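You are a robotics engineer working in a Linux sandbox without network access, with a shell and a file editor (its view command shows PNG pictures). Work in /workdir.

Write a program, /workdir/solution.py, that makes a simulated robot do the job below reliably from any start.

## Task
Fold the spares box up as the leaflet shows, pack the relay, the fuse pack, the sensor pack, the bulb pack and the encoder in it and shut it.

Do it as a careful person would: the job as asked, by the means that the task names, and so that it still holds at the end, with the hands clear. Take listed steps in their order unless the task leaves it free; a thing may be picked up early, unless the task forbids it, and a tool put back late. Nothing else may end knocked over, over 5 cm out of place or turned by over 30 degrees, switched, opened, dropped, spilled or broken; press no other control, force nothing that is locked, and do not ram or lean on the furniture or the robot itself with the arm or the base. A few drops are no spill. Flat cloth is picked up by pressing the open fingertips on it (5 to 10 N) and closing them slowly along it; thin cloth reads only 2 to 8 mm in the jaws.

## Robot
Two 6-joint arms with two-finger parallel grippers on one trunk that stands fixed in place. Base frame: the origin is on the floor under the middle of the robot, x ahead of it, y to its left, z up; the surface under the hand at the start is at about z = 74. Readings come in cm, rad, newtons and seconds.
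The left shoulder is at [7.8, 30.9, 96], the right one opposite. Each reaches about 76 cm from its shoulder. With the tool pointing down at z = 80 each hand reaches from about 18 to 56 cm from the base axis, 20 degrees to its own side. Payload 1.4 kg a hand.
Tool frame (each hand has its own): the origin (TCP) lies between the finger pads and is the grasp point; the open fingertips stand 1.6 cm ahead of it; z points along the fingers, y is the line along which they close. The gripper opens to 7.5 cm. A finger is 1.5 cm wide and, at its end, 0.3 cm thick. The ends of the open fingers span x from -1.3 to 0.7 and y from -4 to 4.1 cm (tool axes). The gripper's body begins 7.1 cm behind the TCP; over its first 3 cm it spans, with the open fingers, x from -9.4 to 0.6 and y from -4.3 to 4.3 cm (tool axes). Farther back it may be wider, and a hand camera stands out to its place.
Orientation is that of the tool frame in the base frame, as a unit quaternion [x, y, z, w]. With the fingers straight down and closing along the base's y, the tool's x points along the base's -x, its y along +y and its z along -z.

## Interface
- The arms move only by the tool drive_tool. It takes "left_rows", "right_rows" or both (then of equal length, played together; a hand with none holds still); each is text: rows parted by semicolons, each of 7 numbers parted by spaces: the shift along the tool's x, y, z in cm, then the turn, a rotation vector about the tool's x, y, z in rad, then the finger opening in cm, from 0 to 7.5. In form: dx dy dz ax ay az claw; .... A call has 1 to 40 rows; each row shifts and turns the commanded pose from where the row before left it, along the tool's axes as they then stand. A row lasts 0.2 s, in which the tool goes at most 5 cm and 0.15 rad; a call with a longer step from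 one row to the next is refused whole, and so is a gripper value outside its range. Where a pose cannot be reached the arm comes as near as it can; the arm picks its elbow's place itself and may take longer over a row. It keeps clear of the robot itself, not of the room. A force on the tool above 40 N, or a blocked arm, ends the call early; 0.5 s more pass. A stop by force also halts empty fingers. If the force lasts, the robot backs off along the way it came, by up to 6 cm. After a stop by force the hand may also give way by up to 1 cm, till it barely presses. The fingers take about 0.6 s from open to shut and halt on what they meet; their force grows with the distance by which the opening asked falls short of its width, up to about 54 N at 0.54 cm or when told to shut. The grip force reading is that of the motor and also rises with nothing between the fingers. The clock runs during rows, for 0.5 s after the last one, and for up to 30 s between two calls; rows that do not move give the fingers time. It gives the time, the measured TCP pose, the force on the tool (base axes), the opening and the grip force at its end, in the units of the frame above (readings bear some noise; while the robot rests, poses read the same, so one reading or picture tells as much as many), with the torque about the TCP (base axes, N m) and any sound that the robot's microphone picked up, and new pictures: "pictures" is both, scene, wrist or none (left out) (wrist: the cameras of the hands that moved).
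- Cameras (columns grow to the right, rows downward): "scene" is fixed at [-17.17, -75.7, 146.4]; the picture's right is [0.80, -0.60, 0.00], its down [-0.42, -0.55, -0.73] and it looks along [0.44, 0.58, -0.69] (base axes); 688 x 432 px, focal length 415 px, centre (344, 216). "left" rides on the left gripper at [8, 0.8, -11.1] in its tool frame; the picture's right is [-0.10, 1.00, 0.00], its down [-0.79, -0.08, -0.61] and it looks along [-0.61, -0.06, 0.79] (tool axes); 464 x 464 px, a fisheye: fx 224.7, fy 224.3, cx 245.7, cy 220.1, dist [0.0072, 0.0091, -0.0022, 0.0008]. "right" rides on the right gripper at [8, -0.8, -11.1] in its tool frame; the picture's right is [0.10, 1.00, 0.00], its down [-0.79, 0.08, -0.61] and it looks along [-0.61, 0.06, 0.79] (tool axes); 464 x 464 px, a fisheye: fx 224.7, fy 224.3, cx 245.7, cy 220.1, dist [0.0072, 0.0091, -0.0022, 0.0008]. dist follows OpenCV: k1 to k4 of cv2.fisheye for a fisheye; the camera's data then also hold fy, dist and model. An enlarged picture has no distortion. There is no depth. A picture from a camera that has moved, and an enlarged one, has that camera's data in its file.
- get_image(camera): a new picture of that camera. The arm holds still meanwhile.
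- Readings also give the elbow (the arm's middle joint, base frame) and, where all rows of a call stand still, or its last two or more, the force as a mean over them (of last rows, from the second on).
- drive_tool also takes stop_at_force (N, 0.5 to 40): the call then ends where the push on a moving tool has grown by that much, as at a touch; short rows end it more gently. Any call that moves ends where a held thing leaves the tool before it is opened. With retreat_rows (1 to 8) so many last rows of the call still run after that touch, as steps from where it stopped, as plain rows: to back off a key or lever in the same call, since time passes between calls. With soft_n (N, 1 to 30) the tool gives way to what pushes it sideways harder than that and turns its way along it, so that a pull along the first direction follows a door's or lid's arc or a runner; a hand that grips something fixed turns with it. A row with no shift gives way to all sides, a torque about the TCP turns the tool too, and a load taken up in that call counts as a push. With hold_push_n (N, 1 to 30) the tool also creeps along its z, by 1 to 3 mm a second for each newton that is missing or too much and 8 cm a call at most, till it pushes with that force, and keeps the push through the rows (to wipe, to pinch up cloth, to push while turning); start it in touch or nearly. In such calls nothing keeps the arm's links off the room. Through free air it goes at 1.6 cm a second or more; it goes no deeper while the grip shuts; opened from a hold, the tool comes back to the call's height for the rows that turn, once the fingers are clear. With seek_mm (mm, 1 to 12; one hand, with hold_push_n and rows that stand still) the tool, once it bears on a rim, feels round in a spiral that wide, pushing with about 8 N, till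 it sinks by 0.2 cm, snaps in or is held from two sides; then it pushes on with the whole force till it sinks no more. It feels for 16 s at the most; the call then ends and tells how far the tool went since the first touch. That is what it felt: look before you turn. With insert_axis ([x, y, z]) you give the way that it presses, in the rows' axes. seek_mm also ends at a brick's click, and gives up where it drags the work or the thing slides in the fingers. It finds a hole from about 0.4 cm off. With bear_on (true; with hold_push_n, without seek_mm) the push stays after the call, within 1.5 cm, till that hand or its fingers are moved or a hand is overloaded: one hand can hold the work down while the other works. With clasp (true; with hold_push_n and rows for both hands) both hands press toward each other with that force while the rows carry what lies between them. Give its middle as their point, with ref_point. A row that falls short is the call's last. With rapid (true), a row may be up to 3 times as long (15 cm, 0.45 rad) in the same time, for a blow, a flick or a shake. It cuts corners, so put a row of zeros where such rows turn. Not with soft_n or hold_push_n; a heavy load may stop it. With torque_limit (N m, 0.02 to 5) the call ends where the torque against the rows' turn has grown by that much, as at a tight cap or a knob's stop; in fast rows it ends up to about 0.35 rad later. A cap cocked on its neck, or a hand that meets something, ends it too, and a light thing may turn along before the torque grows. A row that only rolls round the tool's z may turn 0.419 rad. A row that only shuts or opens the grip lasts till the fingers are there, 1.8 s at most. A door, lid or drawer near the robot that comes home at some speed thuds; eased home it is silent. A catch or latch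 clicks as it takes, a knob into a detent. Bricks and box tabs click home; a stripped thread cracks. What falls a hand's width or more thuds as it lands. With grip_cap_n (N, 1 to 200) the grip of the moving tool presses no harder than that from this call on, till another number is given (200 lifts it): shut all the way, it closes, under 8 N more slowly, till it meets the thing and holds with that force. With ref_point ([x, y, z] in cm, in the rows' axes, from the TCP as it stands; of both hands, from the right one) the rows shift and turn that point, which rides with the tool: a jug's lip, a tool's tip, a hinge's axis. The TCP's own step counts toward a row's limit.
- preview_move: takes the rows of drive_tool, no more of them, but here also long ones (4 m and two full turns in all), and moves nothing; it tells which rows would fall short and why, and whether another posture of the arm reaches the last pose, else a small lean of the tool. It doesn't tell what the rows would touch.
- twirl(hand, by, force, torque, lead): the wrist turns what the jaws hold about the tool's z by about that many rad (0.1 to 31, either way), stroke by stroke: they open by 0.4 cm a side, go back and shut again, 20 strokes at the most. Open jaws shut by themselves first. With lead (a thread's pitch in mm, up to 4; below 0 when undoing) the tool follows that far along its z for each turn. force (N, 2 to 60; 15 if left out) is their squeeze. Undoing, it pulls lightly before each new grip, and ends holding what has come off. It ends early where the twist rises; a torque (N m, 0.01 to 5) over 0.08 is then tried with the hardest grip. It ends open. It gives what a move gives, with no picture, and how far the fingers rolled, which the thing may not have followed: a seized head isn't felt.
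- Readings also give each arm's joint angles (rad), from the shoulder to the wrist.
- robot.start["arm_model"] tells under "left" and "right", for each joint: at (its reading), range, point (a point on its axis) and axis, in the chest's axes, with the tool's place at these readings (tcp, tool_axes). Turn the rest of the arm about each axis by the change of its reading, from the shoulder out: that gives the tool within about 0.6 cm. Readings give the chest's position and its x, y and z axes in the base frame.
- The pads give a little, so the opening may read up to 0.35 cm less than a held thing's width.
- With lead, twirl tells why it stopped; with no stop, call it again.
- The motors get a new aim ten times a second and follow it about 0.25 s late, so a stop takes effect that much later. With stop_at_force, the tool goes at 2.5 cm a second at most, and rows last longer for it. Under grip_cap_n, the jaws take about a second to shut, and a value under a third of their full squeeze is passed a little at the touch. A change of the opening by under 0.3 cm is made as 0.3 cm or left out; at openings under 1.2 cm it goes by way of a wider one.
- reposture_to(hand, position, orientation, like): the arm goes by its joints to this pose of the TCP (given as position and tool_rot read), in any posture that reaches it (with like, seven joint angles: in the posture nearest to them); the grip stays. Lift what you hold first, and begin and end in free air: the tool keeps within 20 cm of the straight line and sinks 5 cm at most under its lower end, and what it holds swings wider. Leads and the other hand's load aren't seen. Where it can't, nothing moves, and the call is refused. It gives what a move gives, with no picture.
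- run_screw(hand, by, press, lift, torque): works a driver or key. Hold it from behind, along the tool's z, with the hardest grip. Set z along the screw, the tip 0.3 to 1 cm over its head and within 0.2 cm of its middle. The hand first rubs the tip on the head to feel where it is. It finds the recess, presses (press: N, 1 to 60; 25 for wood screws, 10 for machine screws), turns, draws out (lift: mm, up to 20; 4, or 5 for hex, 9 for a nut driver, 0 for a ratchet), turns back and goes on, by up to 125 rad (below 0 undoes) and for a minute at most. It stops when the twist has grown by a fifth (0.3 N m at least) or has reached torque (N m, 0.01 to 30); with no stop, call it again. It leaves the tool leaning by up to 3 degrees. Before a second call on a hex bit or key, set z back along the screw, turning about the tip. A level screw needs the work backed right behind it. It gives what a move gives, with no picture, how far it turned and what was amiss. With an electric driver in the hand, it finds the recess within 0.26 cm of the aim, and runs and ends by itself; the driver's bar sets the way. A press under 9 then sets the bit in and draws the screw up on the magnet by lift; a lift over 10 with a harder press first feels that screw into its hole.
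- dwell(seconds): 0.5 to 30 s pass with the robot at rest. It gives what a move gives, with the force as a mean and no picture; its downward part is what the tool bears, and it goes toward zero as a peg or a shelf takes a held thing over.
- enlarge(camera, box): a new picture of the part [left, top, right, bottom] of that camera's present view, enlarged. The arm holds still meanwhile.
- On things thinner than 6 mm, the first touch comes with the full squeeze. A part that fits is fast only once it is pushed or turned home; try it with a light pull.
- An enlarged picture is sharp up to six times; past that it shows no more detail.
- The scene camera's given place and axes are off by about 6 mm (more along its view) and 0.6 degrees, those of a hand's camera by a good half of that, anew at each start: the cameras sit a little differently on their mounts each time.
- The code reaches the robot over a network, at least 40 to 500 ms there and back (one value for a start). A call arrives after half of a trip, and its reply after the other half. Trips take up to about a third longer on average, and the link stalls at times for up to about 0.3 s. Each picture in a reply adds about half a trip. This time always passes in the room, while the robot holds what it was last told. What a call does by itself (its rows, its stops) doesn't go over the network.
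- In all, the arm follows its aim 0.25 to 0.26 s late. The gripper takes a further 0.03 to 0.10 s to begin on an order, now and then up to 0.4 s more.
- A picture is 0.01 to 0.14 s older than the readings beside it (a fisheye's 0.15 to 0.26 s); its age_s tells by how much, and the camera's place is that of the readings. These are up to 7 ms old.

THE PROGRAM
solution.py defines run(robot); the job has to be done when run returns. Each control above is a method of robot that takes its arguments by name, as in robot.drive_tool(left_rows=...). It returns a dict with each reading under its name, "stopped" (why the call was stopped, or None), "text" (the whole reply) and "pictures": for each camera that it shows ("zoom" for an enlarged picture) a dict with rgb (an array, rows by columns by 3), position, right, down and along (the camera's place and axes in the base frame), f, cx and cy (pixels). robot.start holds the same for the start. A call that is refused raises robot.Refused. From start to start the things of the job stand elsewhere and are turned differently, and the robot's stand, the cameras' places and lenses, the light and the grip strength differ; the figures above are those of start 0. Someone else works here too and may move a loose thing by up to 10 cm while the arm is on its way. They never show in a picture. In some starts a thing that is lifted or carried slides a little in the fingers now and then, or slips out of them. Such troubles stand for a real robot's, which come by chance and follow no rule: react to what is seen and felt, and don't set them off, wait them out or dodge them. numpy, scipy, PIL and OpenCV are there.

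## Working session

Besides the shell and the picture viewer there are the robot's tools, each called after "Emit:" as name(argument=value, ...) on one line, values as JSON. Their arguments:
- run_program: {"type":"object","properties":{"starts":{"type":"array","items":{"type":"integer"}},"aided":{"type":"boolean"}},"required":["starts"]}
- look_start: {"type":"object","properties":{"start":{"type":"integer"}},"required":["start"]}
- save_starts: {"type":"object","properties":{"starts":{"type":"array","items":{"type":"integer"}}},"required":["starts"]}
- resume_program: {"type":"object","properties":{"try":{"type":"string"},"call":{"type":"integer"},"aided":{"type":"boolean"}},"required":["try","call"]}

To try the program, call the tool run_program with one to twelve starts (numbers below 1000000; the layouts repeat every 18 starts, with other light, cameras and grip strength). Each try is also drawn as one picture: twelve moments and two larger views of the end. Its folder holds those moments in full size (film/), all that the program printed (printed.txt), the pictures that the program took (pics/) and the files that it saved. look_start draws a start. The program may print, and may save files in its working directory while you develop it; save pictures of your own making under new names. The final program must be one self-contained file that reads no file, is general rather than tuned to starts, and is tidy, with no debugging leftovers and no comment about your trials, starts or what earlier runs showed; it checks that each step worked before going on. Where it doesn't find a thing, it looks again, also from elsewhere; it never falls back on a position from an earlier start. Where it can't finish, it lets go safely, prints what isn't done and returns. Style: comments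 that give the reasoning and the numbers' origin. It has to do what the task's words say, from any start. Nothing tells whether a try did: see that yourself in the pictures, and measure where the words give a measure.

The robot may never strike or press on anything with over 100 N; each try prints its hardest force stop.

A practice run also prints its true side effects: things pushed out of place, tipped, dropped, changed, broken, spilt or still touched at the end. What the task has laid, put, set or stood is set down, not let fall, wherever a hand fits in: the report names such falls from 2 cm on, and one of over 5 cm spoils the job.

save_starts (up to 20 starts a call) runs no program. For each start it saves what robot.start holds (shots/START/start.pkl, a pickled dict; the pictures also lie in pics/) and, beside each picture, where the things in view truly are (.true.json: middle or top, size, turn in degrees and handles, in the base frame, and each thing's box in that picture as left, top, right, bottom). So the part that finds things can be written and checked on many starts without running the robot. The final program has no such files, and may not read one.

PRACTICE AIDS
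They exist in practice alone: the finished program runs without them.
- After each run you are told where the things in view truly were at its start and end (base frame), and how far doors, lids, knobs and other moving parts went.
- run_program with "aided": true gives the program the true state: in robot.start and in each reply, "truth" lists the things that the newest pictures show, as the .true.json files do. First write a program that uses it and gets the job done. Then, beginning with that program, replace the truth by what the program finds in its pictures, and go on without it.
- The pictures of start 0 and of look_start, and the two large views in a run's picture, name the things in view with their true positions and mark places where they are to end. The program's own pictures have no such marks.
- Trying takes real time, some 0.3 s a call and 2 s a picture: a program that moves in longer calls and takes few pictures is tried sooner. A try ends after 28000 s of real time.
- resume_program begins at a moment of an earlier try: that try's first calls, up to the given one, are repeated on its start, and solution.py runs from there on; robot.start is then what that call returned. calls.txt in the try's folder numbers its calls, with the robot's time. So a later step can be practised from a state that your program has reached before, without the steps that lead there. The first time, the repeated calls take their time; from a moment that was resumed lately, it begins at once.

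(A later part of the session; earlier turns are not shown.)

```bash
cd /workdir; sed -E 's/([RL](fe|be|side)|front|top|inner)=[-0-9/?]*//g; s/ +/ /g; s/at \[[^]]*\] [-0-9]* //' runs/043_start17/log.txt | cut -c1-200
```

```text
restored /workdir/runs/041_start17/ck_421_wings.pkl 0.000
Raise left wing right cost 1.0 holder [ 0. -7.82 4.95] 0.0
 look[428 976s] r ok d [-0.12 -0.13 -0.09] -0.1 true (41.3, -0.9, 74.1, 158.0, 0) flap=85/85 Rwing=86/86? Lwing=86/85 cpu0.2
 goal 18 at 17 lag 0.2 off [-0.06 0.38 -0.13] fw 0.3 op 0.2 g60 T[432 982s] (41.3, -0.9, 74.5, 158.0, 3) Lwing=90 lid=7 flap=85 
 goal 35 at 34 lag 0.1 off [-0.1 0.68 0.3 ] fw 0.5 op 0.2 g60 T[433 983s] (41.3, -0.9, 74.8, 158.0, 5) Lwing=90 lid=13 flap=85 
 goal 50 at 48 lag 0.2 off [-0.05 0.73 0.59] fw 0.7 op 0.2 g60 T[434 985s] (41.3, -0.9, 74.8, 158.0, 5) Lwing=91 lid=13 flap=85 
 look[438 996s] r ok d [-0.21 0.08 0.13] 0.0 true (41.3, -0.9, 74.1, 158.0, 0) back=11/-0? lid=1/-1 flap=87/85 Rwing=87/86? Lwing=86/85 cpu0.9
Raise left wing right cost 1.0 holder [ 0. -7.82 4.95] 0.0
 look[444 1006s] r ok d [-0.07 0.03 -0.05] -0.2 true (41.3, -0.9, 74.1, 158.0, 0) back=11/-0? lid=0/-1 flap=87/85 Rwing=87/86? Lwing=89/85 cpu0.1
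 goal 30 at 29 lag 0.2 off [-0.03 0.41 0.04] fw 0.2 op 0.2 g60 T[448 1011s] (41.4, -0.9, 74.6, 159.0, 3) Lwing=90 lid=1 flap=85 
 goal 47 at 46 lag 0.3 off [-0.02 0.69 0.28] fw 0.6 op 0.2 g60 T[449 1013s] (41.4, -0.9, 74.7, 159.0, 4) Lwing=89 lid=6 flap=85 
 goal 50 at 48 lag 0.3 off [-0.01 0.67 0.26] fw 1.0 op 0.2 g60 T[450 1014s] (41.4, -0.9, 74.7, 159.0, 4) Lwing=90 lid=6 flap=85 
 goal 50 at 48 lag 0.2 off [-0.06 0.49 0.24] fw 1.3 op 0.2 g60 T[451 1015s] (41.4, -0.9, 74.7, 159.0, 4) Lwing=90 lid=6 flap=85 
 look[455 1026s] r ok d [ 0.03 -0.1 0.01] 0.6 true (41.4, -0.8, 74.1, 159.0, 0) back=13/-0? flap=85/85 Rwing=87/86? Lwing=91/85 cpu0.6
draw right side right 3 1 0 [40.49 -1.11] -178
 look[459 1042s] r ok d [ 0.15 -0.19 -0.07] 0.1 true (41.4, -0.8, 74.1, 159.0, 0) back=13/13 flap=85/85? Rwing=87/86 Lwing=91/85? cpu0.2
 look[468 1054s] r ok d [ 0.29 -0.35 0.03] -0.1 true (41.1, -1.0, 74.1, -178.0, 0) back=13/13 flap=85/85? Rwing=87/86 Lwing=91/85? cpu0.1
draw right side right 3 1 0 [38.17 -2.93] -170
 look[479 1076s] r ok d [ 0.28 -0.3 0.02] -0.2 true (38.7, -2.9, 74.1, -170.0, 0) back=13/13 flap=85/85? Rwing=87/86 Lwing=91/85? cpu0.2
Shut back right cost 0.9 holder [-7.5 -7.82 4.95] 2.0
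 look[485 1090s] r ok d [-0.05 0.19 -0.08] -1.0 true (38.8, -3.0, 74.1, -170.0, 0) back=12/13? lid=-0/-1 flap=85/85 Rwing=86/86 Lwing=91/85? cpu0.1
 up: in [-5.66 -0.05 20.09] out [-0.1 -0.31 15.05] tilt -41.7 op 7.51 g0 F [ 5 -3 2] T[489 1099s] (37.2, 0.2, 76.5, 176.0, 17) lid=7 flap=84 Rwing=86 back=48 
 goal 20 at 16 lag 0.4 off [ 0.94 0.71 -0.74] fw 0.5 op 7.5 g1 T[490 1100s] (36.7, 1.0, 75.8, 173.0, 12) flap=84 Rwing=86 back=65 
 goal 34 at 30 lag 0.6 off [ 0.88 1.53 -1.08] fw 1.3 op 7.5 g1 T[491 1102s] (36.7, 1.1, 75.1, 173.0, 5) lid=-7 flap=84 Rwing=86 back=86 
 goal 48 at 42 lag 0.8 off [ 0.27 1.95 -0.67] fw 2.3 op 7.5 g0 T[492 1104s] (36.8, 1.2, 74.5, 173.0, 2) lid=4 flap=90 Rwing=86 back=91 
 goal 54 at 46 lag 1.2 off [0.03 1.92 0.03] fw 3.6 op 7.5 g1 T[493 1105s] (36.8, 1.3, 74.5, 174.0, 2) lid=10 flap=92 Rwing=86 back=91 
 goal 54 at 48 lag 1.0 off [0.02 1.73 0.03] fw 4.0 op 7.5 g0 T[494 1106s] (36.8, 1.3, 74.5, 174.0, 2) lid=10 flap=92 Rwing=86 back=91 
 goal 54 at 48 lag 1.0 off [-0.04 1.73 0.04] fw 4.0 op 7.5 g0 T[495 1107s] (36.8, 1.3, 74.5, 173.0, 2) lid=10 flap=92 Rwing=86 back=91 
 goal 54 at 48 lag 1.0 off [0.01 1.62 0.08] fw 4.0 op 7.5 g0 T[496 1108s] (36.8, 1.4, 74.5, 173.0, 2) lid=10 flap=92 Rwing=86 back=91 
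 goal 54 at 48 lag 1.0 off [0.05 1.61 0.03] fw 4.0 op 7.5 g1 T[497 1109s] (36.7, 1.4, 74.5, 173.0, 2) lid=10 flap=92 Rwing=86 back=91 
 goal 54 at 48 lag 1.0 off [0.04 1.64 0.03] fw 4.0 op 7.5 g0 T[498 1110s] (36.7, 1.4, 74.5, 173.0, 2) lid=10 flap=92 Rwing=86 back=91 
 goal 54 at 48 lag 1.0 off [0.04 1.64 0.03] fw 4.0 op 7.5 g0 T[499 1111s] (36.7, 1.4, 74.5, 173.0, 2) lid=10 flap=92 Rwing=86 back=91 
 goal 54 at 48 lag 1.0 off [0.08 1.57 0.03] fw 4.0 op 7.5 g0 T[500 1112s] (36.7, 1.5, 74.5, 173.0, 2) lid=10 flap=92 Rwing=86 back=91 
 goal 54 at 48 lag 0.9 off [ 0.05 1.57 -0.01] fw 4.0 op 7.5 g0 T[501 1114s] (36.7, 1.5, 74.5, 173.0, 2) lid=10 flap=92 Rwing=86 back=91 
 goal 60 at 54 lag 1.2 off [-0.12 1.29 0.6 ] fw 1.4 op 7.4 g27 T[502 1116s] (36.7, 1.5, 74.5, 173.0, 2) lid=19 flap=97 Rwing=86 back=91 
 goal 60 at 54 lag 1.1 off [-0.2 1.22 0.62] fw 2.8 op 7.4 g27 T[503 1117s] (36.7, 1.5, 74.5, 173.0, 2) lid=19 flap=97 Rwing=86 back=91 
 goal 60 at 54 lag 1.0 off [-0.17 1.15 0.54] fw 4.0 op 7.4 g26 T[504 1118s] (36.7, 1.5, 74.5, 173.0, 2) lid=19 flap=97 Rwing=86 back=91 
 goal 60 at 54 lag 1.0 off [-0.12 1.07 0.54] fw 5.2 op 7.3 g27 T[505 1119s] (36.7, 1.5, 74.5, 173.0, 2) lid=19 flap=97 Rwing=86 back=91 
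 goal 60 at 54 lag 1.0 off [-0.19 0.99 0.56] fw 6.4 op 7.3 g26 T[506 1120s] (36.7, 1.5, 74.5, 173.0, 2) lid=20 flap=97 Rwing=86 back=91 
 goal 60 at 54 lag 1.0 off [-0.18 0.97 0.56] fw 7.6 op 7.3 g26 T[507 1121s] (36.7, 1.5, 74.5, 173.0, 2) lid=20 flap=97 Rwing=86 back=91 
 goal 60 at 54 lag 1.0 off [-0.22 0.94 0.56] fw 8.0 op 7.3 g26 T[508 1122s] (36.7, 1.5, 74.5, 173.0, 2) lid=20 flap=97 Rwing=86 back=91 
 goal 60 at 54 lag 0.9 off [-0.24 0.92 0.56] fw 8.0 op 7.3 g26 T[509 1124s] (36.7, 1.5, 74.5, 173.0, 2) lid=20 flap=97 Rwing=86 back=91 
 goal 60 at 56 lag 0.9 off [-0.14 0.89 0.51] fw 8.0 op 7.3 g26 T[510 1125s] (36.7, 1.6, 74.5, 173.0, 2) lid=20 flap=97 Rwing=86 back=91 
 goal 62 at 56 lag 1.0 off [-0.2 0.68 0.74] fw 8.0 op 7.2 g57 T[511 1126s] (36.7, 1.6, 74.5, 173.0, 2) lid=20 flap=98 Rwing=86 back=91 
 goal 62 at 56 lag 1.0 off [-0.21 0.69 0.75] fw 8.0 op 7.2 g56 T[512 1127s] (36.7, 1.6, 74.5, 173.0, 2) lid=20 flap=98 Rwing=86 back=91 
 goal 62 at 57 lag 0.9 off [-0.19 0.62 0.7 ] fw 8.0 op 7.2 g55 T[513 1128s] (36.7, 1.6, 74.5, 173.0, 2) lid=20 flap=98 Rwing=86 back=91 
 goal 63 at 57 lag 1.0 off [-0.25 0.39 0.95] fw 8.0 op 7.2 g54 T[514 1129s] (36.7, 1.6, 74.5, 173.0, 2) lid=21 flap=98 Rwing=86 back=91 
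 goal 63 at 57 lag 1.0 off [-0.27 0.42 0.94] fw 8.0 op 7.2 g54 T[515 1130s] (36.6, 1.6, 74.5, 173.0, 2) lid=21 flap=98 Rwing=86 back=91 
 goal 63 at 57 lag 1.0 off [-0.25 0.38 0.94] fw 8.0 op 7.2 g53 T[516 1131s] (36.6, 1.6, 74.5, 173.0, 2) lid=21 flap=98 Rwing=86 back=91 
 goal 63 at 58 lag 0.9 off [-0.26 0.38 0.84] fw 8.0 op 7.2 g54 T[517 1132s] (36.6, 1.6, 74.5, 173.0, 2) lid=22 flap=98 Rwing=86 back=91 
 goal 64 at 60 lag 1.0 off [-0.25 0.19 0.97] fw 8.0 op 7.2 g53 T[518 1133s] (36.6, 1.6, 74.5, 173.0, 2) lid=22 flap=98 Rwing=86 back=91 
 goal 66 at 60 lag 1.1 off [-0.28 -0.07 1.22] fw 8.0 op 7.2 g52 T[519 1134s] (36.6, 1.6, 74.5, 173.0, 2) lid=23 flap=99 Rwing=86 back=91 
 goal 66 at 60 lag 1.1 off [-0.21 -0.09 1.23] fw 8.0 op 7.2 g51 T[520 1135s] (36.6, 1.6, 74.5, 173.0, 2) lid=23 flap=99 Rwing=86 back=91 
 goal 66 at 60 lag 1.1 off [-0.22 -0.09 1.23] fw 8.0 op 7.2 g51 T[521 1136s] (36.6, 1.6, 74.5, 173.0, 2) lid=23 flap=99 Rwing=86 back=91 
 goal 66 at 60 lag 1.1 off [-0.22 -0.04 1.2 ] fw 8.0 op 7.2 g50 T[522 1137s] (36.6, 1.6, 74.5, 173.0, 2) lid=23 flap=99 Rwing=86 back=91 
 goal 66 at 60 lag 1.1 off [-0.22 -0.03 1.2 ] fw 8.0 op 7.2 g50 T[523 1138s] (36.5, 1.6, 74.5, 173.0, 2) lid=23 flap=99 Rwing=86 back=91 
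 [524] STOP stopped in row 3 (right hand): the force on the tool passed its limit at 40 N (the readings are from after the stop); the commanded pose is now the measured one ([1.2, 2.0, 2.7], [5.9, -2.
 pressed: in [-12.68 0.89 9.79] out [-7.93 0.52 9.89] tilt 2.7 op 4.77 g5 F [0 0 5] T[524 1140s] (36.6, 1.3, 74.1, 174.0, 0) lid=29 flap=160 Rwing=86 back=91 
 free: in [-13.99 -1.25 11.53] out [-9.2 -1.47 11.19] tilt -3.4 op 4.81 g8 F [4 1 0] T[526 1152s] (35.3, 2.6, 74.5, 164.0, 2) lid=18 flap=162 Rwing=86 back=91 
 later: in [-14.99 -0.73 15.59] out [-10.21 -0.93 15.08] tilt -5.7 op 4.81 g8 F [-1 -4 -4] T[528 1164s] (35.4, 2.8, 76.5, 164.0, 16) lid=4 flap=162 Rwing=86 back=89 
 alone: in [-14.27 -1.06 16.38] out [-9.45 -1.36 15.96] tilt -4.2 op 4.85 g10 F [-2 -6 -4] T[531 1187s] (36.3, 3.3, 80.1, 160.0, 5) lid=23 flap=168 Rwing=86 back=91 Lwing=85 
```

```bash
cd /workdir; wc -l src/* dev2/*; cat src/a_geom* src/b_arm* src/c_box*
```

```text
  107 src/a_geom.py
  112 src/b_arm.py
  106 src/c_box.py
  199 src/d_see.py
   47 src/e_room.py
  183 src/f_hands.py
   60 src/g_survey.py
  239 src/h_ways.py
  401 src/i_plan.py
   96 dev2/hooks.py
    9 dev2/x1.py
   33 dev2/x2.py
   11 dev2/x3.py
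   25 dev2/x4.py
   39 dev2/x5.py
 1667 total
import itertools

import cv2
import numpy as np
from scipy import ndimage
from scipy.optimize import least_squares
from scipy.spatial import cKDTree
from scipy.spatial.distance import cdist
from scipy.spatial.transform import Rotation

# ---------------------------------------------------------------------------------------------------- geometry
# Lengths are in cm and angles in degrees, except joint angles (rad). Poses are 4 x 4 matrices, or stacks of them.
X, Y, Z = np.eye(3)
TABLE = 74.0
HANDS = ("left", "right")
OTHER = {"left": "right", "right": "left"}


class Failed(Exception):
    """A step that can't be done, with what is amiss."""


def norm(v):
    return np.linalg.norm(v, axis=-1)


def unit(v):
    return np.asarray(v, float) / norm(v)[..., None]


def cos(deg):
    return np.cos(np.radians(deg))


def sin(deg):
    return np.sin(np.radians(deg))


def atan(y, x):
    return np.degrees(np.arctan2(y, x))


def turn(axis, deg):
    k = np.cross(np.eye(3), unit(axis)[..., None, :])
    deg = np.asarray(deg, float)[..., None, None]
    return np.eye(3) + sin(deg) * k + (1 - cos(deg)) * (k @ k)


def spin(rotvec):
    return Rotation.from_rotvec(rotvec).as_matrix()


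def rotvec(R):
    return Rotation.from_matrix(R).as_rotvec()


def pose(R=np.eye(3), p=np.zeros(3)):
    T = np.zeros(np.broadcast_shapes(np.shape(R)[:-2], np.shape(p)[:-1]) + (4, 4))
    T[..., :3, :3], T[..., :3, 3], T[..., 3, 3] = R, p, 1
    return T


def rotate(R, v):
    return (R[..., :3, :3] @ np.asarray(v, float)[..., None])[..., 0]


def apply(T, p):
    return rotate(T, p) + T[..., :3, 3]


def inv(T):
    R = np.swapaxes(T[..., :3, :3], -1, -2)
    return pose(R, -rotate(R, T[..., :3, 3]))


def placed(R, at, point):
    """The pose with rotation R that puts its own `point` at `at`."""
    return pose(R, np.asarray(at, float) - rotate(R, point))


def about(point, axis, deg):
    return placed(turn(axis, deg), point, point)


def blend(A, B, t):
    t = np.asarray(t, float)[..., None]
    return pose(A[:3, :3] @ spin(t * rotvec(A[:3, :3].T @ B[:3, :3])), A[:3, 3] + t * (B[:3, 3] - A[:3, 3]))


def frame(z, x):
    """The rotation with this z axis whose x axis is as near to `x` as can be."""
    z = unit(z)
    x = unit(x - z * (x * z).sum(-1, keepdims=True))
    return np.stack([x, np.cross(z, x), z + 0 * x], -1)


def raised(T, height):
    return pose(p=height * Z) @ T


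def heading(T):
    return atan(T[..., 1, 0], T[..., 0, 0])


def wrapped(deg):
    return (deg + 180) % 360 - 180


# ---------------------------------------------------------------------------------------------------- the arms
TIP = np.array([0.0, 0.0, 1.6])        # middle of the fingertips' ends, in the tool frame
OPEN = 7.5
# Balls (x, y, z, radius; tool frame) that wrap a finger, with y counted from its pad, and the rest of the hand.
FINGER = np.array([[-.3, .15, .9, .6], [-.7, .5, -.9, 1.1], [-.7, 1, -3.4, 1.3], [-3.2, 1, -3.6, 1.3],
                   [-.8, 1.2, -6, 1.5], [-4.2, 1.2, -5.8, 1.5], [-8, 1.2, -5.6, 1.5]])
PALM = np.array([[-2, 2, -8.6, 2.7], [-2, -2, -8.6, 2.7], [-6.8, 2, -8.6, 2.7], [-6.8, -2, -8.6, 2.7],
                 [-4.4, 0, -13, 3.2], [-4.4, 0, -17, 3.4], [8.3, 1.2, -11.4, 1.9], [8.3, -1.2, -11.4, 1.9], [3.5, 0, -12.3, 1]])
TIPS = 4                               # the first four balls are the fingers' ends, which are meant to touch things


class Arm:
    """Kinematics of one arm, both as its motors read and, after calibration, as it truly stands."""
    # Upper arm, forearm, wrist link, shoulder offset, the forearm's built-in bend and the TCP as seen from the
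    # wrist's cross: all as they follow from the joint axes in robot.start["arm_model"].
    UPPER, FORE, LINK, OFFSET, BEND = 26.4, 25.22, 7.4, 2.0, 0.2403
    TCP = np.array([4.4, 0.0, 16.63])
    # N m per rad of each joint's servo: a push F needs the aim to lie J'F / stiffness beyond the contact.
    STIFFNESS = np.array([80.0, 80, 80, 10, 10, 10])
    # Calibration: joint offsets, sag per cm of the hand's lever, shift and turn of the arm's foot and of the camera.
    # The spreads are what the robot's description allows (2 to 6 degrees at the hand, 3 mm at the camera).
    SPREAD = np.array([.04] * 6 + [0, 3e-4, 3e-4, 1.5e-3, 1e-3, 0] + [.3, .3, .5] + [.005] * 3 + [.35] * 3 + [.007] * 3) + 1e-9

    def __init__(self, start, hand):
        model = start["arm_model"][hand]
        s = -1.0 if hand == "left" else 1.0
        self.sign, self.zero = np.array([s, 1, 1, 1, -s, s]), np.array([0, 0, 0, 0, np.pi / 2, 0])
        self.foot = np.array([*model["point"][0][:2], model["point"][1][2] + start["chest position"][2]])
        ends = np.array([self.joints(np.array(model["range"])[:, i]) for i in (0, 1)])
        self.low, self.high = ends.min(0), ends.max(0)
        self.mount = inv(self.read_pose(self.joints(start[hand + "_joint angles"]))) @ camera_pose(start["pictures"][hand])
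        self.cal = np.zeros(24)

    def joints(self, reading):
        """The six real joints of a reading, whose third entry is always 0."""
        return (np.delete(np.asarray(reading, float), 2) - self.zero) * self.sign

    def chain(self, q):
        """The tool's pose, and a point and the axis of each joint."""
        q = np.moveaxis(np.asarray(q, float), -1, 0)[..., None]
        out, side = np.cos(q[0]) * X + np.sin(q[0]) * Y, np.cos(q[0]) * Y - np.sin(q[0]) * X
        way = lambda a: np.sin(a) * out + np.cos(a) * Z
        shoulder = self.foot + self.OFFSET * out
        elbow = shoulder + self.UPPER * way(q[1])
        wrist = elbow + self.FORE * way(q[1] + q[2] - self.BEND)
        d, e = way(q[1] + q[2] + q[3]), way(q[1] + q[2] + q[3] + np.pi / 2)
        cross = wrist + self.LINK * d
        z, y = np.cos(q[4]) * d + np.sin(q[4]) * side, np.cos(q[4]) * side - np.sin(q[4]) * d
        R = np.stack([np.cos(q[5]) * e + np.sin(q[5]) * y, np.cos(q[5]) * y - np.sin(q[5]) * e, z], -1)
        return (pose(R, cross + R @ self.TCP), np.stack([self.foot + 0 * z, shoulder, elbow, wrist, cross, cross], -2),
                np.stack([Z + 0 * z, side, side, side, -e, z], -2))

    def read_pose(self, q):
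        return self.chain(q)[0]

    def levers(self, q, point):
        """How far a point of the tool moves per rad of each joint."""
        T, points, axes = self.chain(q)
        return np.cross(axes, apply(T, point)[..., None, :] - points)

    def error(self, q):
        return self.cal[:6] + self.cal[6:12] * self.levers(q, PALM[4, :3])[..., 2]

    def shift(self):
        return placed(spin(self.cal[15:18]), self.foot + self.cal[12:15], self.foot)

    def true_pose(self, q):
        return self.shift() @ self.read_pose(q + self.error(q))

    def camera(self, q):
        return self.true_pose(q) @ self.mount @ pose(spin(self.cal[21:]), self.cal[18:21])

    def solve(self, T):
        """The readings at which the tool truly stands at T (elbow up); out of reach, the elbow bends backward."""
        T = inv(self.shift()) @ T
        x, z = T[..., :3, 0], T[..., :3, 2]
        w = apply(T, -self.TCP) - self.foot
        yaw = np.arctan2(w[..., 1:2], w[..., :1])
        out, side = np.cos(yaw) * X + np.sin(yaw) * Y, np.cos(yaw) * Y - np.sin(yaw) * X
        dot = lambda a, b: (a * b).sum(-1, keepdims=True)
        swing, pitch = np.arcsin(np.clip(dot(z, side), -1, 1)), np.arctan2(dot(z, out), z[..., 2:]) % (2 * np.pi)
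        d, e = np.sin(pitch) * out + np.cos(pitch) * Z, np.cos(pitch) * out - np.sin(pitch) * Z
        roll = np.arctan2(dot(x, np.cos(swing) * side - np.sin(swing) * d), dot(x, e))
        k = w - self.LINK * d - self.OFFSET * out
        c = (dot(k, k) - self.UPPER ** 2 - self.FORE ** 2) / (2 * self.UPPER * self.FORE)
        bend = np.where(c < 1, np.arccos(np.clip(c, -1, 1)), 1 - c)
        lift = np.arctan2(dot(k, out), k[..., 2:]) - np.arctan2(self.FORE * np.sin(bend), self.UPPER + self.FORE * np.cos(bend))
        q = np.concatenate([yaw, lift, bend + self.BEND, pitch - lift - bend - self.BEND, swing, roll], -1)
        return q - self.error(q)

    def room(self, q):
        """Degrees left to the nearest joint stop; an elbow within 15 degrees of straight counts as at its stop."""
        return np.degrees(np.minimum(np.minimum(q - self.low, self.high - q).min(-1), q[..., 2] - self.BEND - .26))

    def give(self, q, force, point):
        """What to add to the aim so that this point of the tool pushes with this force."""
        return (self.levers(q, point) * np.asarray(force)[..., None, :]).sum(-1) / 100 / self.STIFFNESS

    def balls(self, q, opening):
        """Centres and radii of balls that wrap the hand and the arm."""
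        T, p, axes = self.chain(q + self.error(q))
        hand = np.vstack([np.stack([FINGER, FINGER * [1, -1, 1, 1]], 1).reshape(-1, 4), PALM])
        apart = np.r_[np.tile([.5, -.5], len(FINGER)), np.zeros(len(PALM))][:, None] * Y
        local = hand[:, :3] + np.asarray(opening, float)[..., None, None] * apart
        shoulder, elbow, wrist, cross = (p[..., i, :] for i in range(1, 5))
        # The motor of the fifth joint stands out 6 cm along that joint's axis.
        arm = [cross + 6.3 * axes[..., 4, :], .4 * cross + .6 * wrist + 3.5 * axes[..., 4, :]]
        arm += [wrist + t * (elbow - wrist) for t in (0, .25, .5, .75, 1)] + [elbow + t * (shoulder - elbow) for t in (.3, .6, .9)]
        centres = np.concatenate([apply(T[..., None, :, :], local), np.stack(arm, -2)], -2)
        return apply(self.shift(), centres), np.r_[hand[:, 3], 3.7, 3.2, 4, 4, 4, 4, 5, 4, 4, 4]


# ---------------------------------------------------------------------------------------------------- the box
# The blank, measured on pictures of it, in the box's own frame: x toward its right side, y toward the lid, z up from
# the middle of the card. Each panel: parent, a point on its crease, the crease's axis, and its outline when flat.
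CARD = 0.3


def _mirrored(half):
    return half + [(-x, y) for x, y in half[::-1]]


PANELS = {
    "base": (None, (0, 0), X, _mirrored([(9.65, -8.16), (9.65, 8.16)])),
    "front": ("base", (0, -8.16), -X, _mirrored([(9.8, -12.95), (9.8, -8.16)])),
    "top": ("front", (0, -12.95), -X, _mirrored([(9.4, -13.63), (9.4, -12.95)])),
    "inner": ("top", (0, -13.63), -X, _mirrored([(9.1, -18.3), (9.4, -13.63)])),
    "back": ("base", (0, 8.16), X, _mirrored([(9.65, 8.16), (9.65, 13.0)])),
    "lid": ("back", (0, 13.0), X, _mirrored([(9.25, 13.0), (9.25, 28.32)])),
    "flap": ("lid", (0, 28.32), X, _mirrored([(8.7, 28.32), (7.55, 32.3)])),
}
for _n, _s in (("right", 1), ("left", -1)):
    for _name, _parent, _point, _axis, _outline in (
            ("side", "base", (9.65, 0), -_s * Y, [(9.65, -7.82), (14.48, -7.82), (14.48, 7.82), (9.65, 7.82)]),
            ("front ear", _n + " side", (0, -7.82), -X,
             [(10, -13.75), (13.3, -13.75), (14.27, -11.75), (14.27, -7.82), (10, -7.82)]),
            ("back ear", _n + " side", (0, 7.82), X, [(10, 7.82), (14.27, 7.82), (14.27, 11.4), (13.3, 13.35), (10, 13.35)]),
            ("wing", "lid", (9.17, 0), -_s * Y,
             [(9.17, 13.65), (10, 13.85), (11.2, 14.8), (12.4, 16.4), (13.2, 18), (13.2, 26.15), (9.17, 27.7)]),
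            ("tab", "inner", (0, -18.3), -X, [(3.8, -18.6), (6.85, -18.6), (7.05, -18.3), (3.6, -18.3)])):
        PANELS[_n + " " + _name] = (_parent, (_s * _point[0], _point[1]), _axis, [(_s * x, y) for x, y in _outline][::_s])
NAMES = list(PANELS)
PARENT = [NAMES.index(p[0] or "base") for p in PANELS.values()]
PIVOT = np.array([(*p[1], 0) for p in PANELS.values()], float)
AXIS = np.array([p[2] for p in PANELS.values()])
OUTLINE = [np.array(p[3], np.float32) for p in PANELS.values()]
CARRIES = np.eye(len(NAMES), dtype=bool)            # [a, b]: panel b swings with the crease of panel a
for _k in range(len(NAMES) - 1, 0, -1):
    CARRIES[PARENT[_k]] |= CARRIES[_k]


def _inside(k, points):
    """How deep flat points lie inside the (convex) outline of panel k."""
    a = OUTLINE[k]
    along = unit(np.roll(a, -1, 0) - a)
    inward = np.c_[-along[:, 1], along[:, 0]]
    return (points[..., :2] @ inward.T - (a * inward).sum(1)).min(-1)


def _samples():
    """Points 0.6 cm apart round each panel (panel, place, outward normal, is it a cut edge), and some on its face."""
    rim, face = [], []
    for k, corners in enumerate(OUTLINE):
        for a, b in zip(corners, np.roll(corners, -1, 0)):
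            count, normal = max(1, int(norm(b - a) / .6)), unit([b[1] - a[1], a[0] - b[0]])
            for p in a + (np.arange(count)[:, None] + .5) / count * (b - a):
                joined = any(_inside(j, p + .05 * normal) > 0 for j in range(len(NAMES)) if k == PARENT[j] or j == PARENT[k])
                rim.append((k, *p, 0, *normal, 0, not joined))
        grid = np.stack(np.meshgrid(np.arange(-14.4, 15, 1.6), np.arange(-18, 33, 1.6)), -1).reshape(-1, 2)
        face += [(k, *p, 0) for p in np.vstack([grid[_inside(k, grid) > 0], corners])]
    rim, face = np.array(rim), np.array(face)
    return rim[:, 0].astype(int), rim[:, 1:4], rim[:, 4:7], rim[:, 7] > 0, face[:, 0].astype(int), face[:, 1:]


RIM_PANEL, RIM, RIM_NORMAL, RIM_CUT, FACE_PANEL, FACE = _samples()


class Box:
    """Where the box's base lies, and the angle of each crease (0 flat, 90 as in the finished box)."""

    def __init__(self, base, angles=None):
        self.base, self.angles = base, np.zeros(len(NAMES)) if angles is None else np.array(angles, float)

    def __getitem__(self, name):
        return self.angles[NAMES.index(name)]

    def bent(self, angles):
        return Box(self.base, [angles.get(n, a) for n, a in zip(NAMES, self.angles)])

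    def moved(self, dx, dy, deg):
        return Box(pose(p=(dx, dy, 0)) @ about(self.base[:3, 3], Z, deg) @ self.base, self.angles)

    def panels(self):
        """For each panel, the pose that takes its flat outline to where it is now."""
        T = about(PIVOT, AXIS, self.angles)
        T[0] = self.base
        for k in range(1, len(NAMES)):
            T[k] = T[PARENT[k]] @ T[k]
        return T

    def point(self, name, flat):
        return apply(self.panels()[NAMES.index(name)], flat)

    def cloud(self, without=()):
        keep = ~np.isin(FACE_PANEL, [NAMES.index(n) for n in without])
        return apply(self.panels()[FACE_PANEL[keep]], FACE[keep])

    def hit(self, eye, rays, margin=0.0):
        """[panel, ray]: the distance at which the ray from `eye` meets the panel; infinite if it misses."""
        far = np.full((len(NAMES), len(rays)), np.inf)
        for k, T in enumerate(self.panels()):
            o, d = apply(inv(T), eye), rays @ T[:3, :3]
            t = -o[2] / np.where(abs(d[:, 2]) < 1e-6, 1e-6, d[:, 2])
            met = (t > 0) & (_inside(k, o + t[:, None] * d) > -margin)
            far[k, met] = t[met]
        return far
```

```bash
cd /workdir; cat src/d_see* src/e_room*
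```

```text
# ---------------------------------------------------------------------------------------------------- pictures
def camera_pose(picture):
    u, _, v = np.linalg.svd(np.column_stack([picture["right"], picture["down"], picture["along"]]))
    return pose(u @ v, picture["position"])


def sample(image, px):
    px = np.asarray(px, np.float32)
    rows = px.reshape(-1, px.shape[-2], 2)
    return cv2.remap(image, rows[..., 0], rows[..., 1], cv2.INTER_LINEAR).reshape(px.shape[:-1] + image.shape[2:])


def warmth(rgb):
    """About +0.10 on card, -0.14 on the blue table and 0 on grey; the 60 keeps grain in the dark from counting."""
    return (rgb[..., 0] - rgb[..., 2]) / (rgb.sum(-1) + 60)


class View:
    """A picture with its camera, and with what its colours say about card and table."""

    def __init__(self, picture, T=None):
        self.T = camera_pose(picture) if T is None else T
        self.focal = np.array([picture["f"], picture.get("fy", picture["f"])])
        self.centre = np.array([picture["cx"], picture["cy"]]) - .5
        self.lens = [*picture["dist"][::-1], 1] if picture.get("model") == "fisheye" else None
        rgb = cv2.GaussianBlur(np.asarray(picture["rgb"], np.float32), (0, 0), .7)
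        table = warmth(rgb) < -.1
        if table.sum() > 1000:                       # the table's blue serves as the white balance
            rgb *= np.float32([78, 104, 133]) / np.median(rgb[table], 0)
        self.rgb, self.warm, self.light = rgb, warmth(rgb), rgb.mean(-1)
        card = np.clip((self.warm - .03) / .03, 0, 1) * (self.warm < .22) * (self.light < 225)
        blue = np.clip((-self.warm - .05) / .04, 0, 1)
        # Dark grey may be a finger or an arm in front of the card, so it says nothing; light grey is floor or leaflet.
        self.evidence = card - np.maximum(blue, .5 * (self.warm < .02) * (self.light > 115))
        # A cut edge shows its flutes as a dark line on the card.
        closed = cv2.morphologyEx(self.light, cv2.MORPH_CLOSE, np.ones((9, 9), np.uint8))
        amid = cv2.blur(card.astype(np.float32), (11, 11)) > .7
        self.line = cv2.GaussianBlur(np.clip(1 - self.light / (closed + 1), 0, .5) * amid, (0, 0), 1.3)

    def hide(self, centres, radii):
        """Blanks out what these balls cover, so that an arm's white links aren't taken for anything else."""
        mask = np.zeros(self.light.shape, np.uint8)
        for centre, px, radius in zip(apply(inv(self.T), centres), self.pixel(centres), radii):
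            if centre[2] > radius:
                cv2.circle(mask, tuple(px.astype(int)), int(self.focal[0] * radius / (norm(centre) if self.lens else centre[2])), 1, -1)
        for layer in (self.light, self.evidence, self.warm, self.line):
            layer[mask > 0] = 0
        return self

    def pixel(self, points, T=None):
        d = apply(inv(self.T if T is None else T), points)
        if self.lens is None:
            return self.centre + self.focal * d[..., :2] / np.maximum(d[..., 2:], 1e-2)
        r = norm(d[..., :2])[..., None] + 1e-9
        angle = np.arctan2(r, d[..., 2:])
        return self.centre + self.focal * d[..., :2] / r * angle * np.polyval(self.lens, angle ** 2)

    def ray(self, px):
        m = (np.asarray(px, float) - self.centre) / self.focal
        depth = np.ones_like(m[..., :1])
        if self.lens is not None:
            angle = r = norm(m)[..., None] + 1e-9
            for _ in range(5):
                angle = r / np.polyval(self.lens, angle ** 2)
            m, depth = m / r * np.sin(angle), np.cos(angle)
        return rotate(self.T, unit(np.concatenate([m, depth], -1)))

    def edges(self, box):
        """The box's edges as they should show: those against the background, and cut edges against its own card."""
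        T = box.panels()[RIM_PANEL]
        p, out, up = apply(T, RIM), rotate(T, RIM_NORMAL), T[:, :3, 2]
        eye = self.T[:3, 3]
        facing = (unit(eye - p) * out).sum(1)
        px = self.pixel(p)
        along = self.pixel(p + .05 * np.cross(up, out)) - px
        n = unit(np.c_[along[:, 1], -along[:, 0]] + 1e-9)
        n *= np.sign(((self.pixel(p + .05 * out) - px) * n).sum(1) + 1e-9)[:, None]
        # Of the card's two faces, the one that reaches farther out in the picture makes the outline.
        face = np.sign(((self.pixel(p + .05 * up) - px) * n).sum(1)) * CARD / 2
        outer = self.pixel(p + face[:, None] * up)
        far = box.hit(eye, unit(p - eye))
        far[RIM_PANEL, np.arange(len(p))] = np.inf
        shown = (far.min(0) > norm(p - eye) - .5) & (sample(self.light, px) > 8)
        clear = np.all([np.isinf(box.hit(eye, self.ray(outer + k * n), .1)).all(0) for k in (3.5, 7)], 0)
        line = shown & ~clear & RIM_CUT & (facing > .25) & (apply(inv(box.base), p)[:, 2] > 1)
        index = np.flatnonzero(shown & clear | line)
        flat = RIM[index] + (face * ~line)[index, None] * Z
        return index, flat, n[index], line[index], norm(along)[index] * .6 / .05

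    def agreement(self, box, lines=False):
        """Card-coloured pixels inside the box's outline less the table-coloured ones, and dark lines at its cut edges."""
        px = self.pixel(apply(box.panels()[RIM_PANEL], RIM))
        mask = np.zeros(self.light.shape, np.uint8)
        for k in range(len(NAMES)):
            cv2.fillPoly(mask, [np.clip(px[RIM_PANEL == k] * 8, -4e4, 4e4).astype(np.int32)], 1, shift=3)
        score = self.evidence[mask > 0].sum()
        if lines:
            index, _, _, line, length = self.edges(box)
            # A cut edge darkens the line picture by about 0.2, bare card by 0.02; it weighs as a band 5 pixels wide.
            score += 25 * ((sample(self.line, px[index]) - .06) * length)[line].sum() if len(index) else 0
        return score

    def match(self, box, reach):
        """For each expected edge point, the pixel of the likeliest real edge within `reach` pixels across it."""
        index, flat, n, line, _ = self.edges(box)
        if len(index) < 10:
            return index[:0], flat[:0], n[:0], n[:0], 0
        px = self.pixel(apply(box.panels()[RIM_PANEL[index]], flat))
        steps = np.arange(-reach - 3, reach + 3.01, .5)
        path = px[:, None] + steps[:, None] * n[:, None]
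        warm, evidence, dark = sample(self.warm, path), sample(self.evidence, path), sample(self.line, path)
        border = (warm[:, 4:-8] - warm[:, 8:-4]) * (evidence[:, :-12] > .3) * (evidence[:, 12:] < -.3)
        strength = np.where(line[:, None], dark[:, 6:-6] - .04, border) * np.exp(-.3 * (steps[6:-6] / reach) ** 2)
        best = strength.argmax(1)
        rows, mid = np.arange(len(best)), np.clip(best, 1, strength.shape[1] - 2)
        before, peak, after = (strength[rows, mid + k] for k in (-1, 0, 1))
        offset = steps[6:-6][best] + .5 * np.clip(.5 * (before - after) / np.minimum(before - 2 * peak + after, -1e-6), -.5, .5)
        found = (peak > .04) & (best == mid)
        # An outline point counts as refuted where the picture shows only card, or only table, on both sides of it.
        inner, outer = evidence[:, len(steps) // 2 - 6], evidence[:, len(steps) // 2 + 6]
        refuted = ~line & ~found & ((inner < -.5) | (outer > .5))
        return index[found], flat[found], n[found], (px + offset[:, None] * n)[found], refuted.sum()


def search(view, box, slack, ranges):
    """Coarse fit: shift the box by up to about `slack` cm and swing the named creases through their ranges."""
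    def swung(box, ranges):
        for name, (low, high) in ranges.items():
            box = max([box] + [box.bent({name: a}) for a in np.arange(low, high + 1, 3)], key=lambda b: view.agreement(b, True))
        return box

    box = swung(box, ranges)
    for step in (slack / 2, slack / 4, slack / 8):
        for _ in range(12 if step > .1 else 0):
            tries = [box] + [box.moved(*(s * step * e * [1, 1, 3])) for e in np.eye(3) for s in (1, -1)]
            best = max(tries, key=view.agreement)
            if best is box:
                break
            box = best
        box = swung(box, ranges)
        ranges = {name: (max(low, box[name] - 12), min(high, box[name] + 12)) for name, (low, high) in ranges.items()}
    return box


def refine(view, box, lift, spread, reaches=(10, 6, 4, 3)):
    """Fine fit to the edges. `lift` (cm) and `spread` (degrees, for each crease) say how far the box may seem to be
    off the table and its creases off their known angles. Returns the box, the edge points that agree with it and
    the number that don't."""
    known = box.angles
    weight = 1 / np.r_[5, 5, lift, lift * 2, lift * 2, 15, spread[1:]] ** 2
    for reach in reaches:
        index, flat, n, seen, refuted = view.match(box, reach)
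        if len(index) < 15:
            return box, None, refuted
        for _ in range(3):
            T = box.panels()
            p = apply(T[RIM_PANEL[index]], flat)
            miss = ((view.pixel(p) - seen) * n).sum(1)
            slope = np.stack([((view.pixel(p + .01 * e) - seen) * n).sum(1) - miss for e in np.eye(3)], 1) / .01
            axes = np.vstack([np.eye(3), rotate(T, AXIS)[1:]])
            pivots = np.vstack([np.tile(T[0, :3, 3], (3, 1)), apply(T, PIVOT)[1:]])
            swings = (np.cross(axes, p[:, None] - pivots) * slope[:, None]).sum(-1) * np.radians(1)
            J = np.c_[slope, swings * np.vstack([np.ones((3, len(p))), CARRIES[1:, RIM_PANEL[index]]]).T]
            # Neighbouring points share their errors, so each counts as good to 2 pixels only.
            w = .25 / (1 + (3 * miss / reach) ** 2) ** 2
            off = np.r_[0, 0, T[0, 2, 3] - TABLE - CARD / 2, np.degrees([-T[0, 1, 2], T[0, 0, 2]]), 0, (box.angles - known)[1:]]
            x = -np.linalg.solve(J.T @ (J * w[:, None]) + np.diag(weight), J.T @ (w * miss) + weight * off)
            box = Box(pose(spin(np.radians(x[3:6])) @ T[0, :3, :3], T[0, :3, 3] + x[:3]), box.angles + np.r_[0, x[6:]])
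    good = abs(miss) < 1.5
    return box, (index[good], flat[good], n[good], seen[good]), refuted + (~good).sum()


# The table is mapped in cells of 0.5 cm, over all that the arms can reach.
CELL, CORNER = 0.5, np.array([-10.0, -90.0])
GRID = np.stack([*np.meshgrid(*(c + CELL * np.arange(n) for c, n in zip(CORNER, (220, 320))), indexing="ij"),
                 np.full((220, 320), TABLE)], -1)


def lookup(field, points):
    cell = np.clip(np.round((points[..., :2] - CORNER) / CELL).astype(int), 0, np.array(field.shape) - 1)
    return field[cell[..., 0], cell[..., 1]]


def find_blank(views):
    """The flat blank: where its shape covers the most card and the least table, tried every cm and 4 degrees."""
    seen = sum(sample(v.evidence, v.pixel(GRID[::2, ::2])) for v in views).astype(np.float32)
    best = -np.inf
    for yaw in range(0, 360, 4):
        shape = np.zeros((73, 73), np.float32)
        for corners in OUTLINE:
            cv2.fillPoly(shape, [((corners @ turn(Z, yaw)[:2, :2].T + 36)[:, ::-1] * 8).astype(np.int32)], 1, shift=3)
        # Card just outside the outline speaks against a place, too.
        score = cv2.filter2D(seen, -1, 2 * shape - cv2.dilate(shape, np.ones((5, 5))), borderType=cv2.BORDER_CONSTANT)
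        cell = np.unravel_index(score.argmax(), score.shape)
        if score[cell] > best:
            best, box = score[cell], Box(pose(turn(Z, yaw), GRID[::2, ::2][cell] + CARD / 2 * Z))
    return box, best


# ---------------------------------------------------------------------------------------------------- the room
def to_platform(points):
    """Distance to the plate that carries the arms (up to x = 15.5, z from 78 to 88.5), less the 1 cm that the robot
    itself keeps from it."""
    return np.hypot(np.maximum(points[..., 0] - 15.5, 0), np.maximum(abs(points[..., 2] - 83.25) - 5.25, 0)) - 1


class Room:
    """What stands on the table. Only a cell that has shown the table's blue, or lay under the blank, counts as free."""

    def __init__(self, views, blank):
        blue, white, seen = (np.zeros(GRID.shape[:2]) for _ in range(3))
        for v in views:
            px = v.pixel(GRID)
            # Far off, a pixel covers more than a cell, and small errors of the camera's angle count for much.
            valid = (sample(v.light, px) > 8) & (norm(GRID - v.T[:3, 3]) < (65 if v.lens else 200))
            warm = sample(v.warm, px)
            blue += valid * (warm < -.07) * (warm > -.24) * (1 if v.lens else .6)
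            white += valid * (abs(warm) < .05) * (sample(v.light, px) > 140)
            seen += valid
        under = np.max([_inside(k, apply(inv(blank.base), GRID)) for k in range(len(NAMES))], 0) > -.7
        bare = ndimage.binary_opening(blue > np.minimum(1.5, .5 * seen), np.ones((3, 3)))
        patch, _ = ndimage.label(bare | under)
        bare &= patch == lookup(patch, blank.base[:3, 3])
        top = np.zeros(bare.shape, np.uint8)
        cv2.fillPoly(top, [cv2.boxPoints(cv2.minAreaRect(np.argwhere(bare)[:, ::-1])).round().astype(np.int32)], 1)
        self.inland = CELL * (ndimage.distance_transform_edt(top) - ndimage.distance_transform_edt(1 - top))
        self.things = ndimage.binary_opening((self.inland > 1.5) & ~bare & ~under, np.ones((2, 2)))
        # The leaflets are the only tall things: white from most sides, and far wider than any label.
        tall = ndimage.binary_opening(self.things & (white > .4 * seen), np.ones((7, 7)))
        tall = ndimage.binary_dilation(tall, iterations=8, mask=self.things)
        self.to_tall = CELL * ndimage.distance_transform_edt(~tall)
        self.update([])

    def update(self, items):
        """Things that are no items are taken to be 5 cm high (memory modules in their tray, the heat sink)."""
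        self.to_things = CELL * ndimage.distance_transform_edt(~self.things)
        self.items = items

    def gap(self, points):
        """Distance from points to the nearest thing on the table, or to the robot's own platform."""
        gaps = [to_platform(points), lookup(self.to_tall, points),
                np.hypot(lookup(self.to_things, points), np.maximum(points[..., 2] - TABLE - 5, 0))]
        gaps += [norm(np.maximum(abs(apply(inv(item.T), points)) - item.size / 2, 0)) for item in self.items]
        return np.min(gaps, 0)
```

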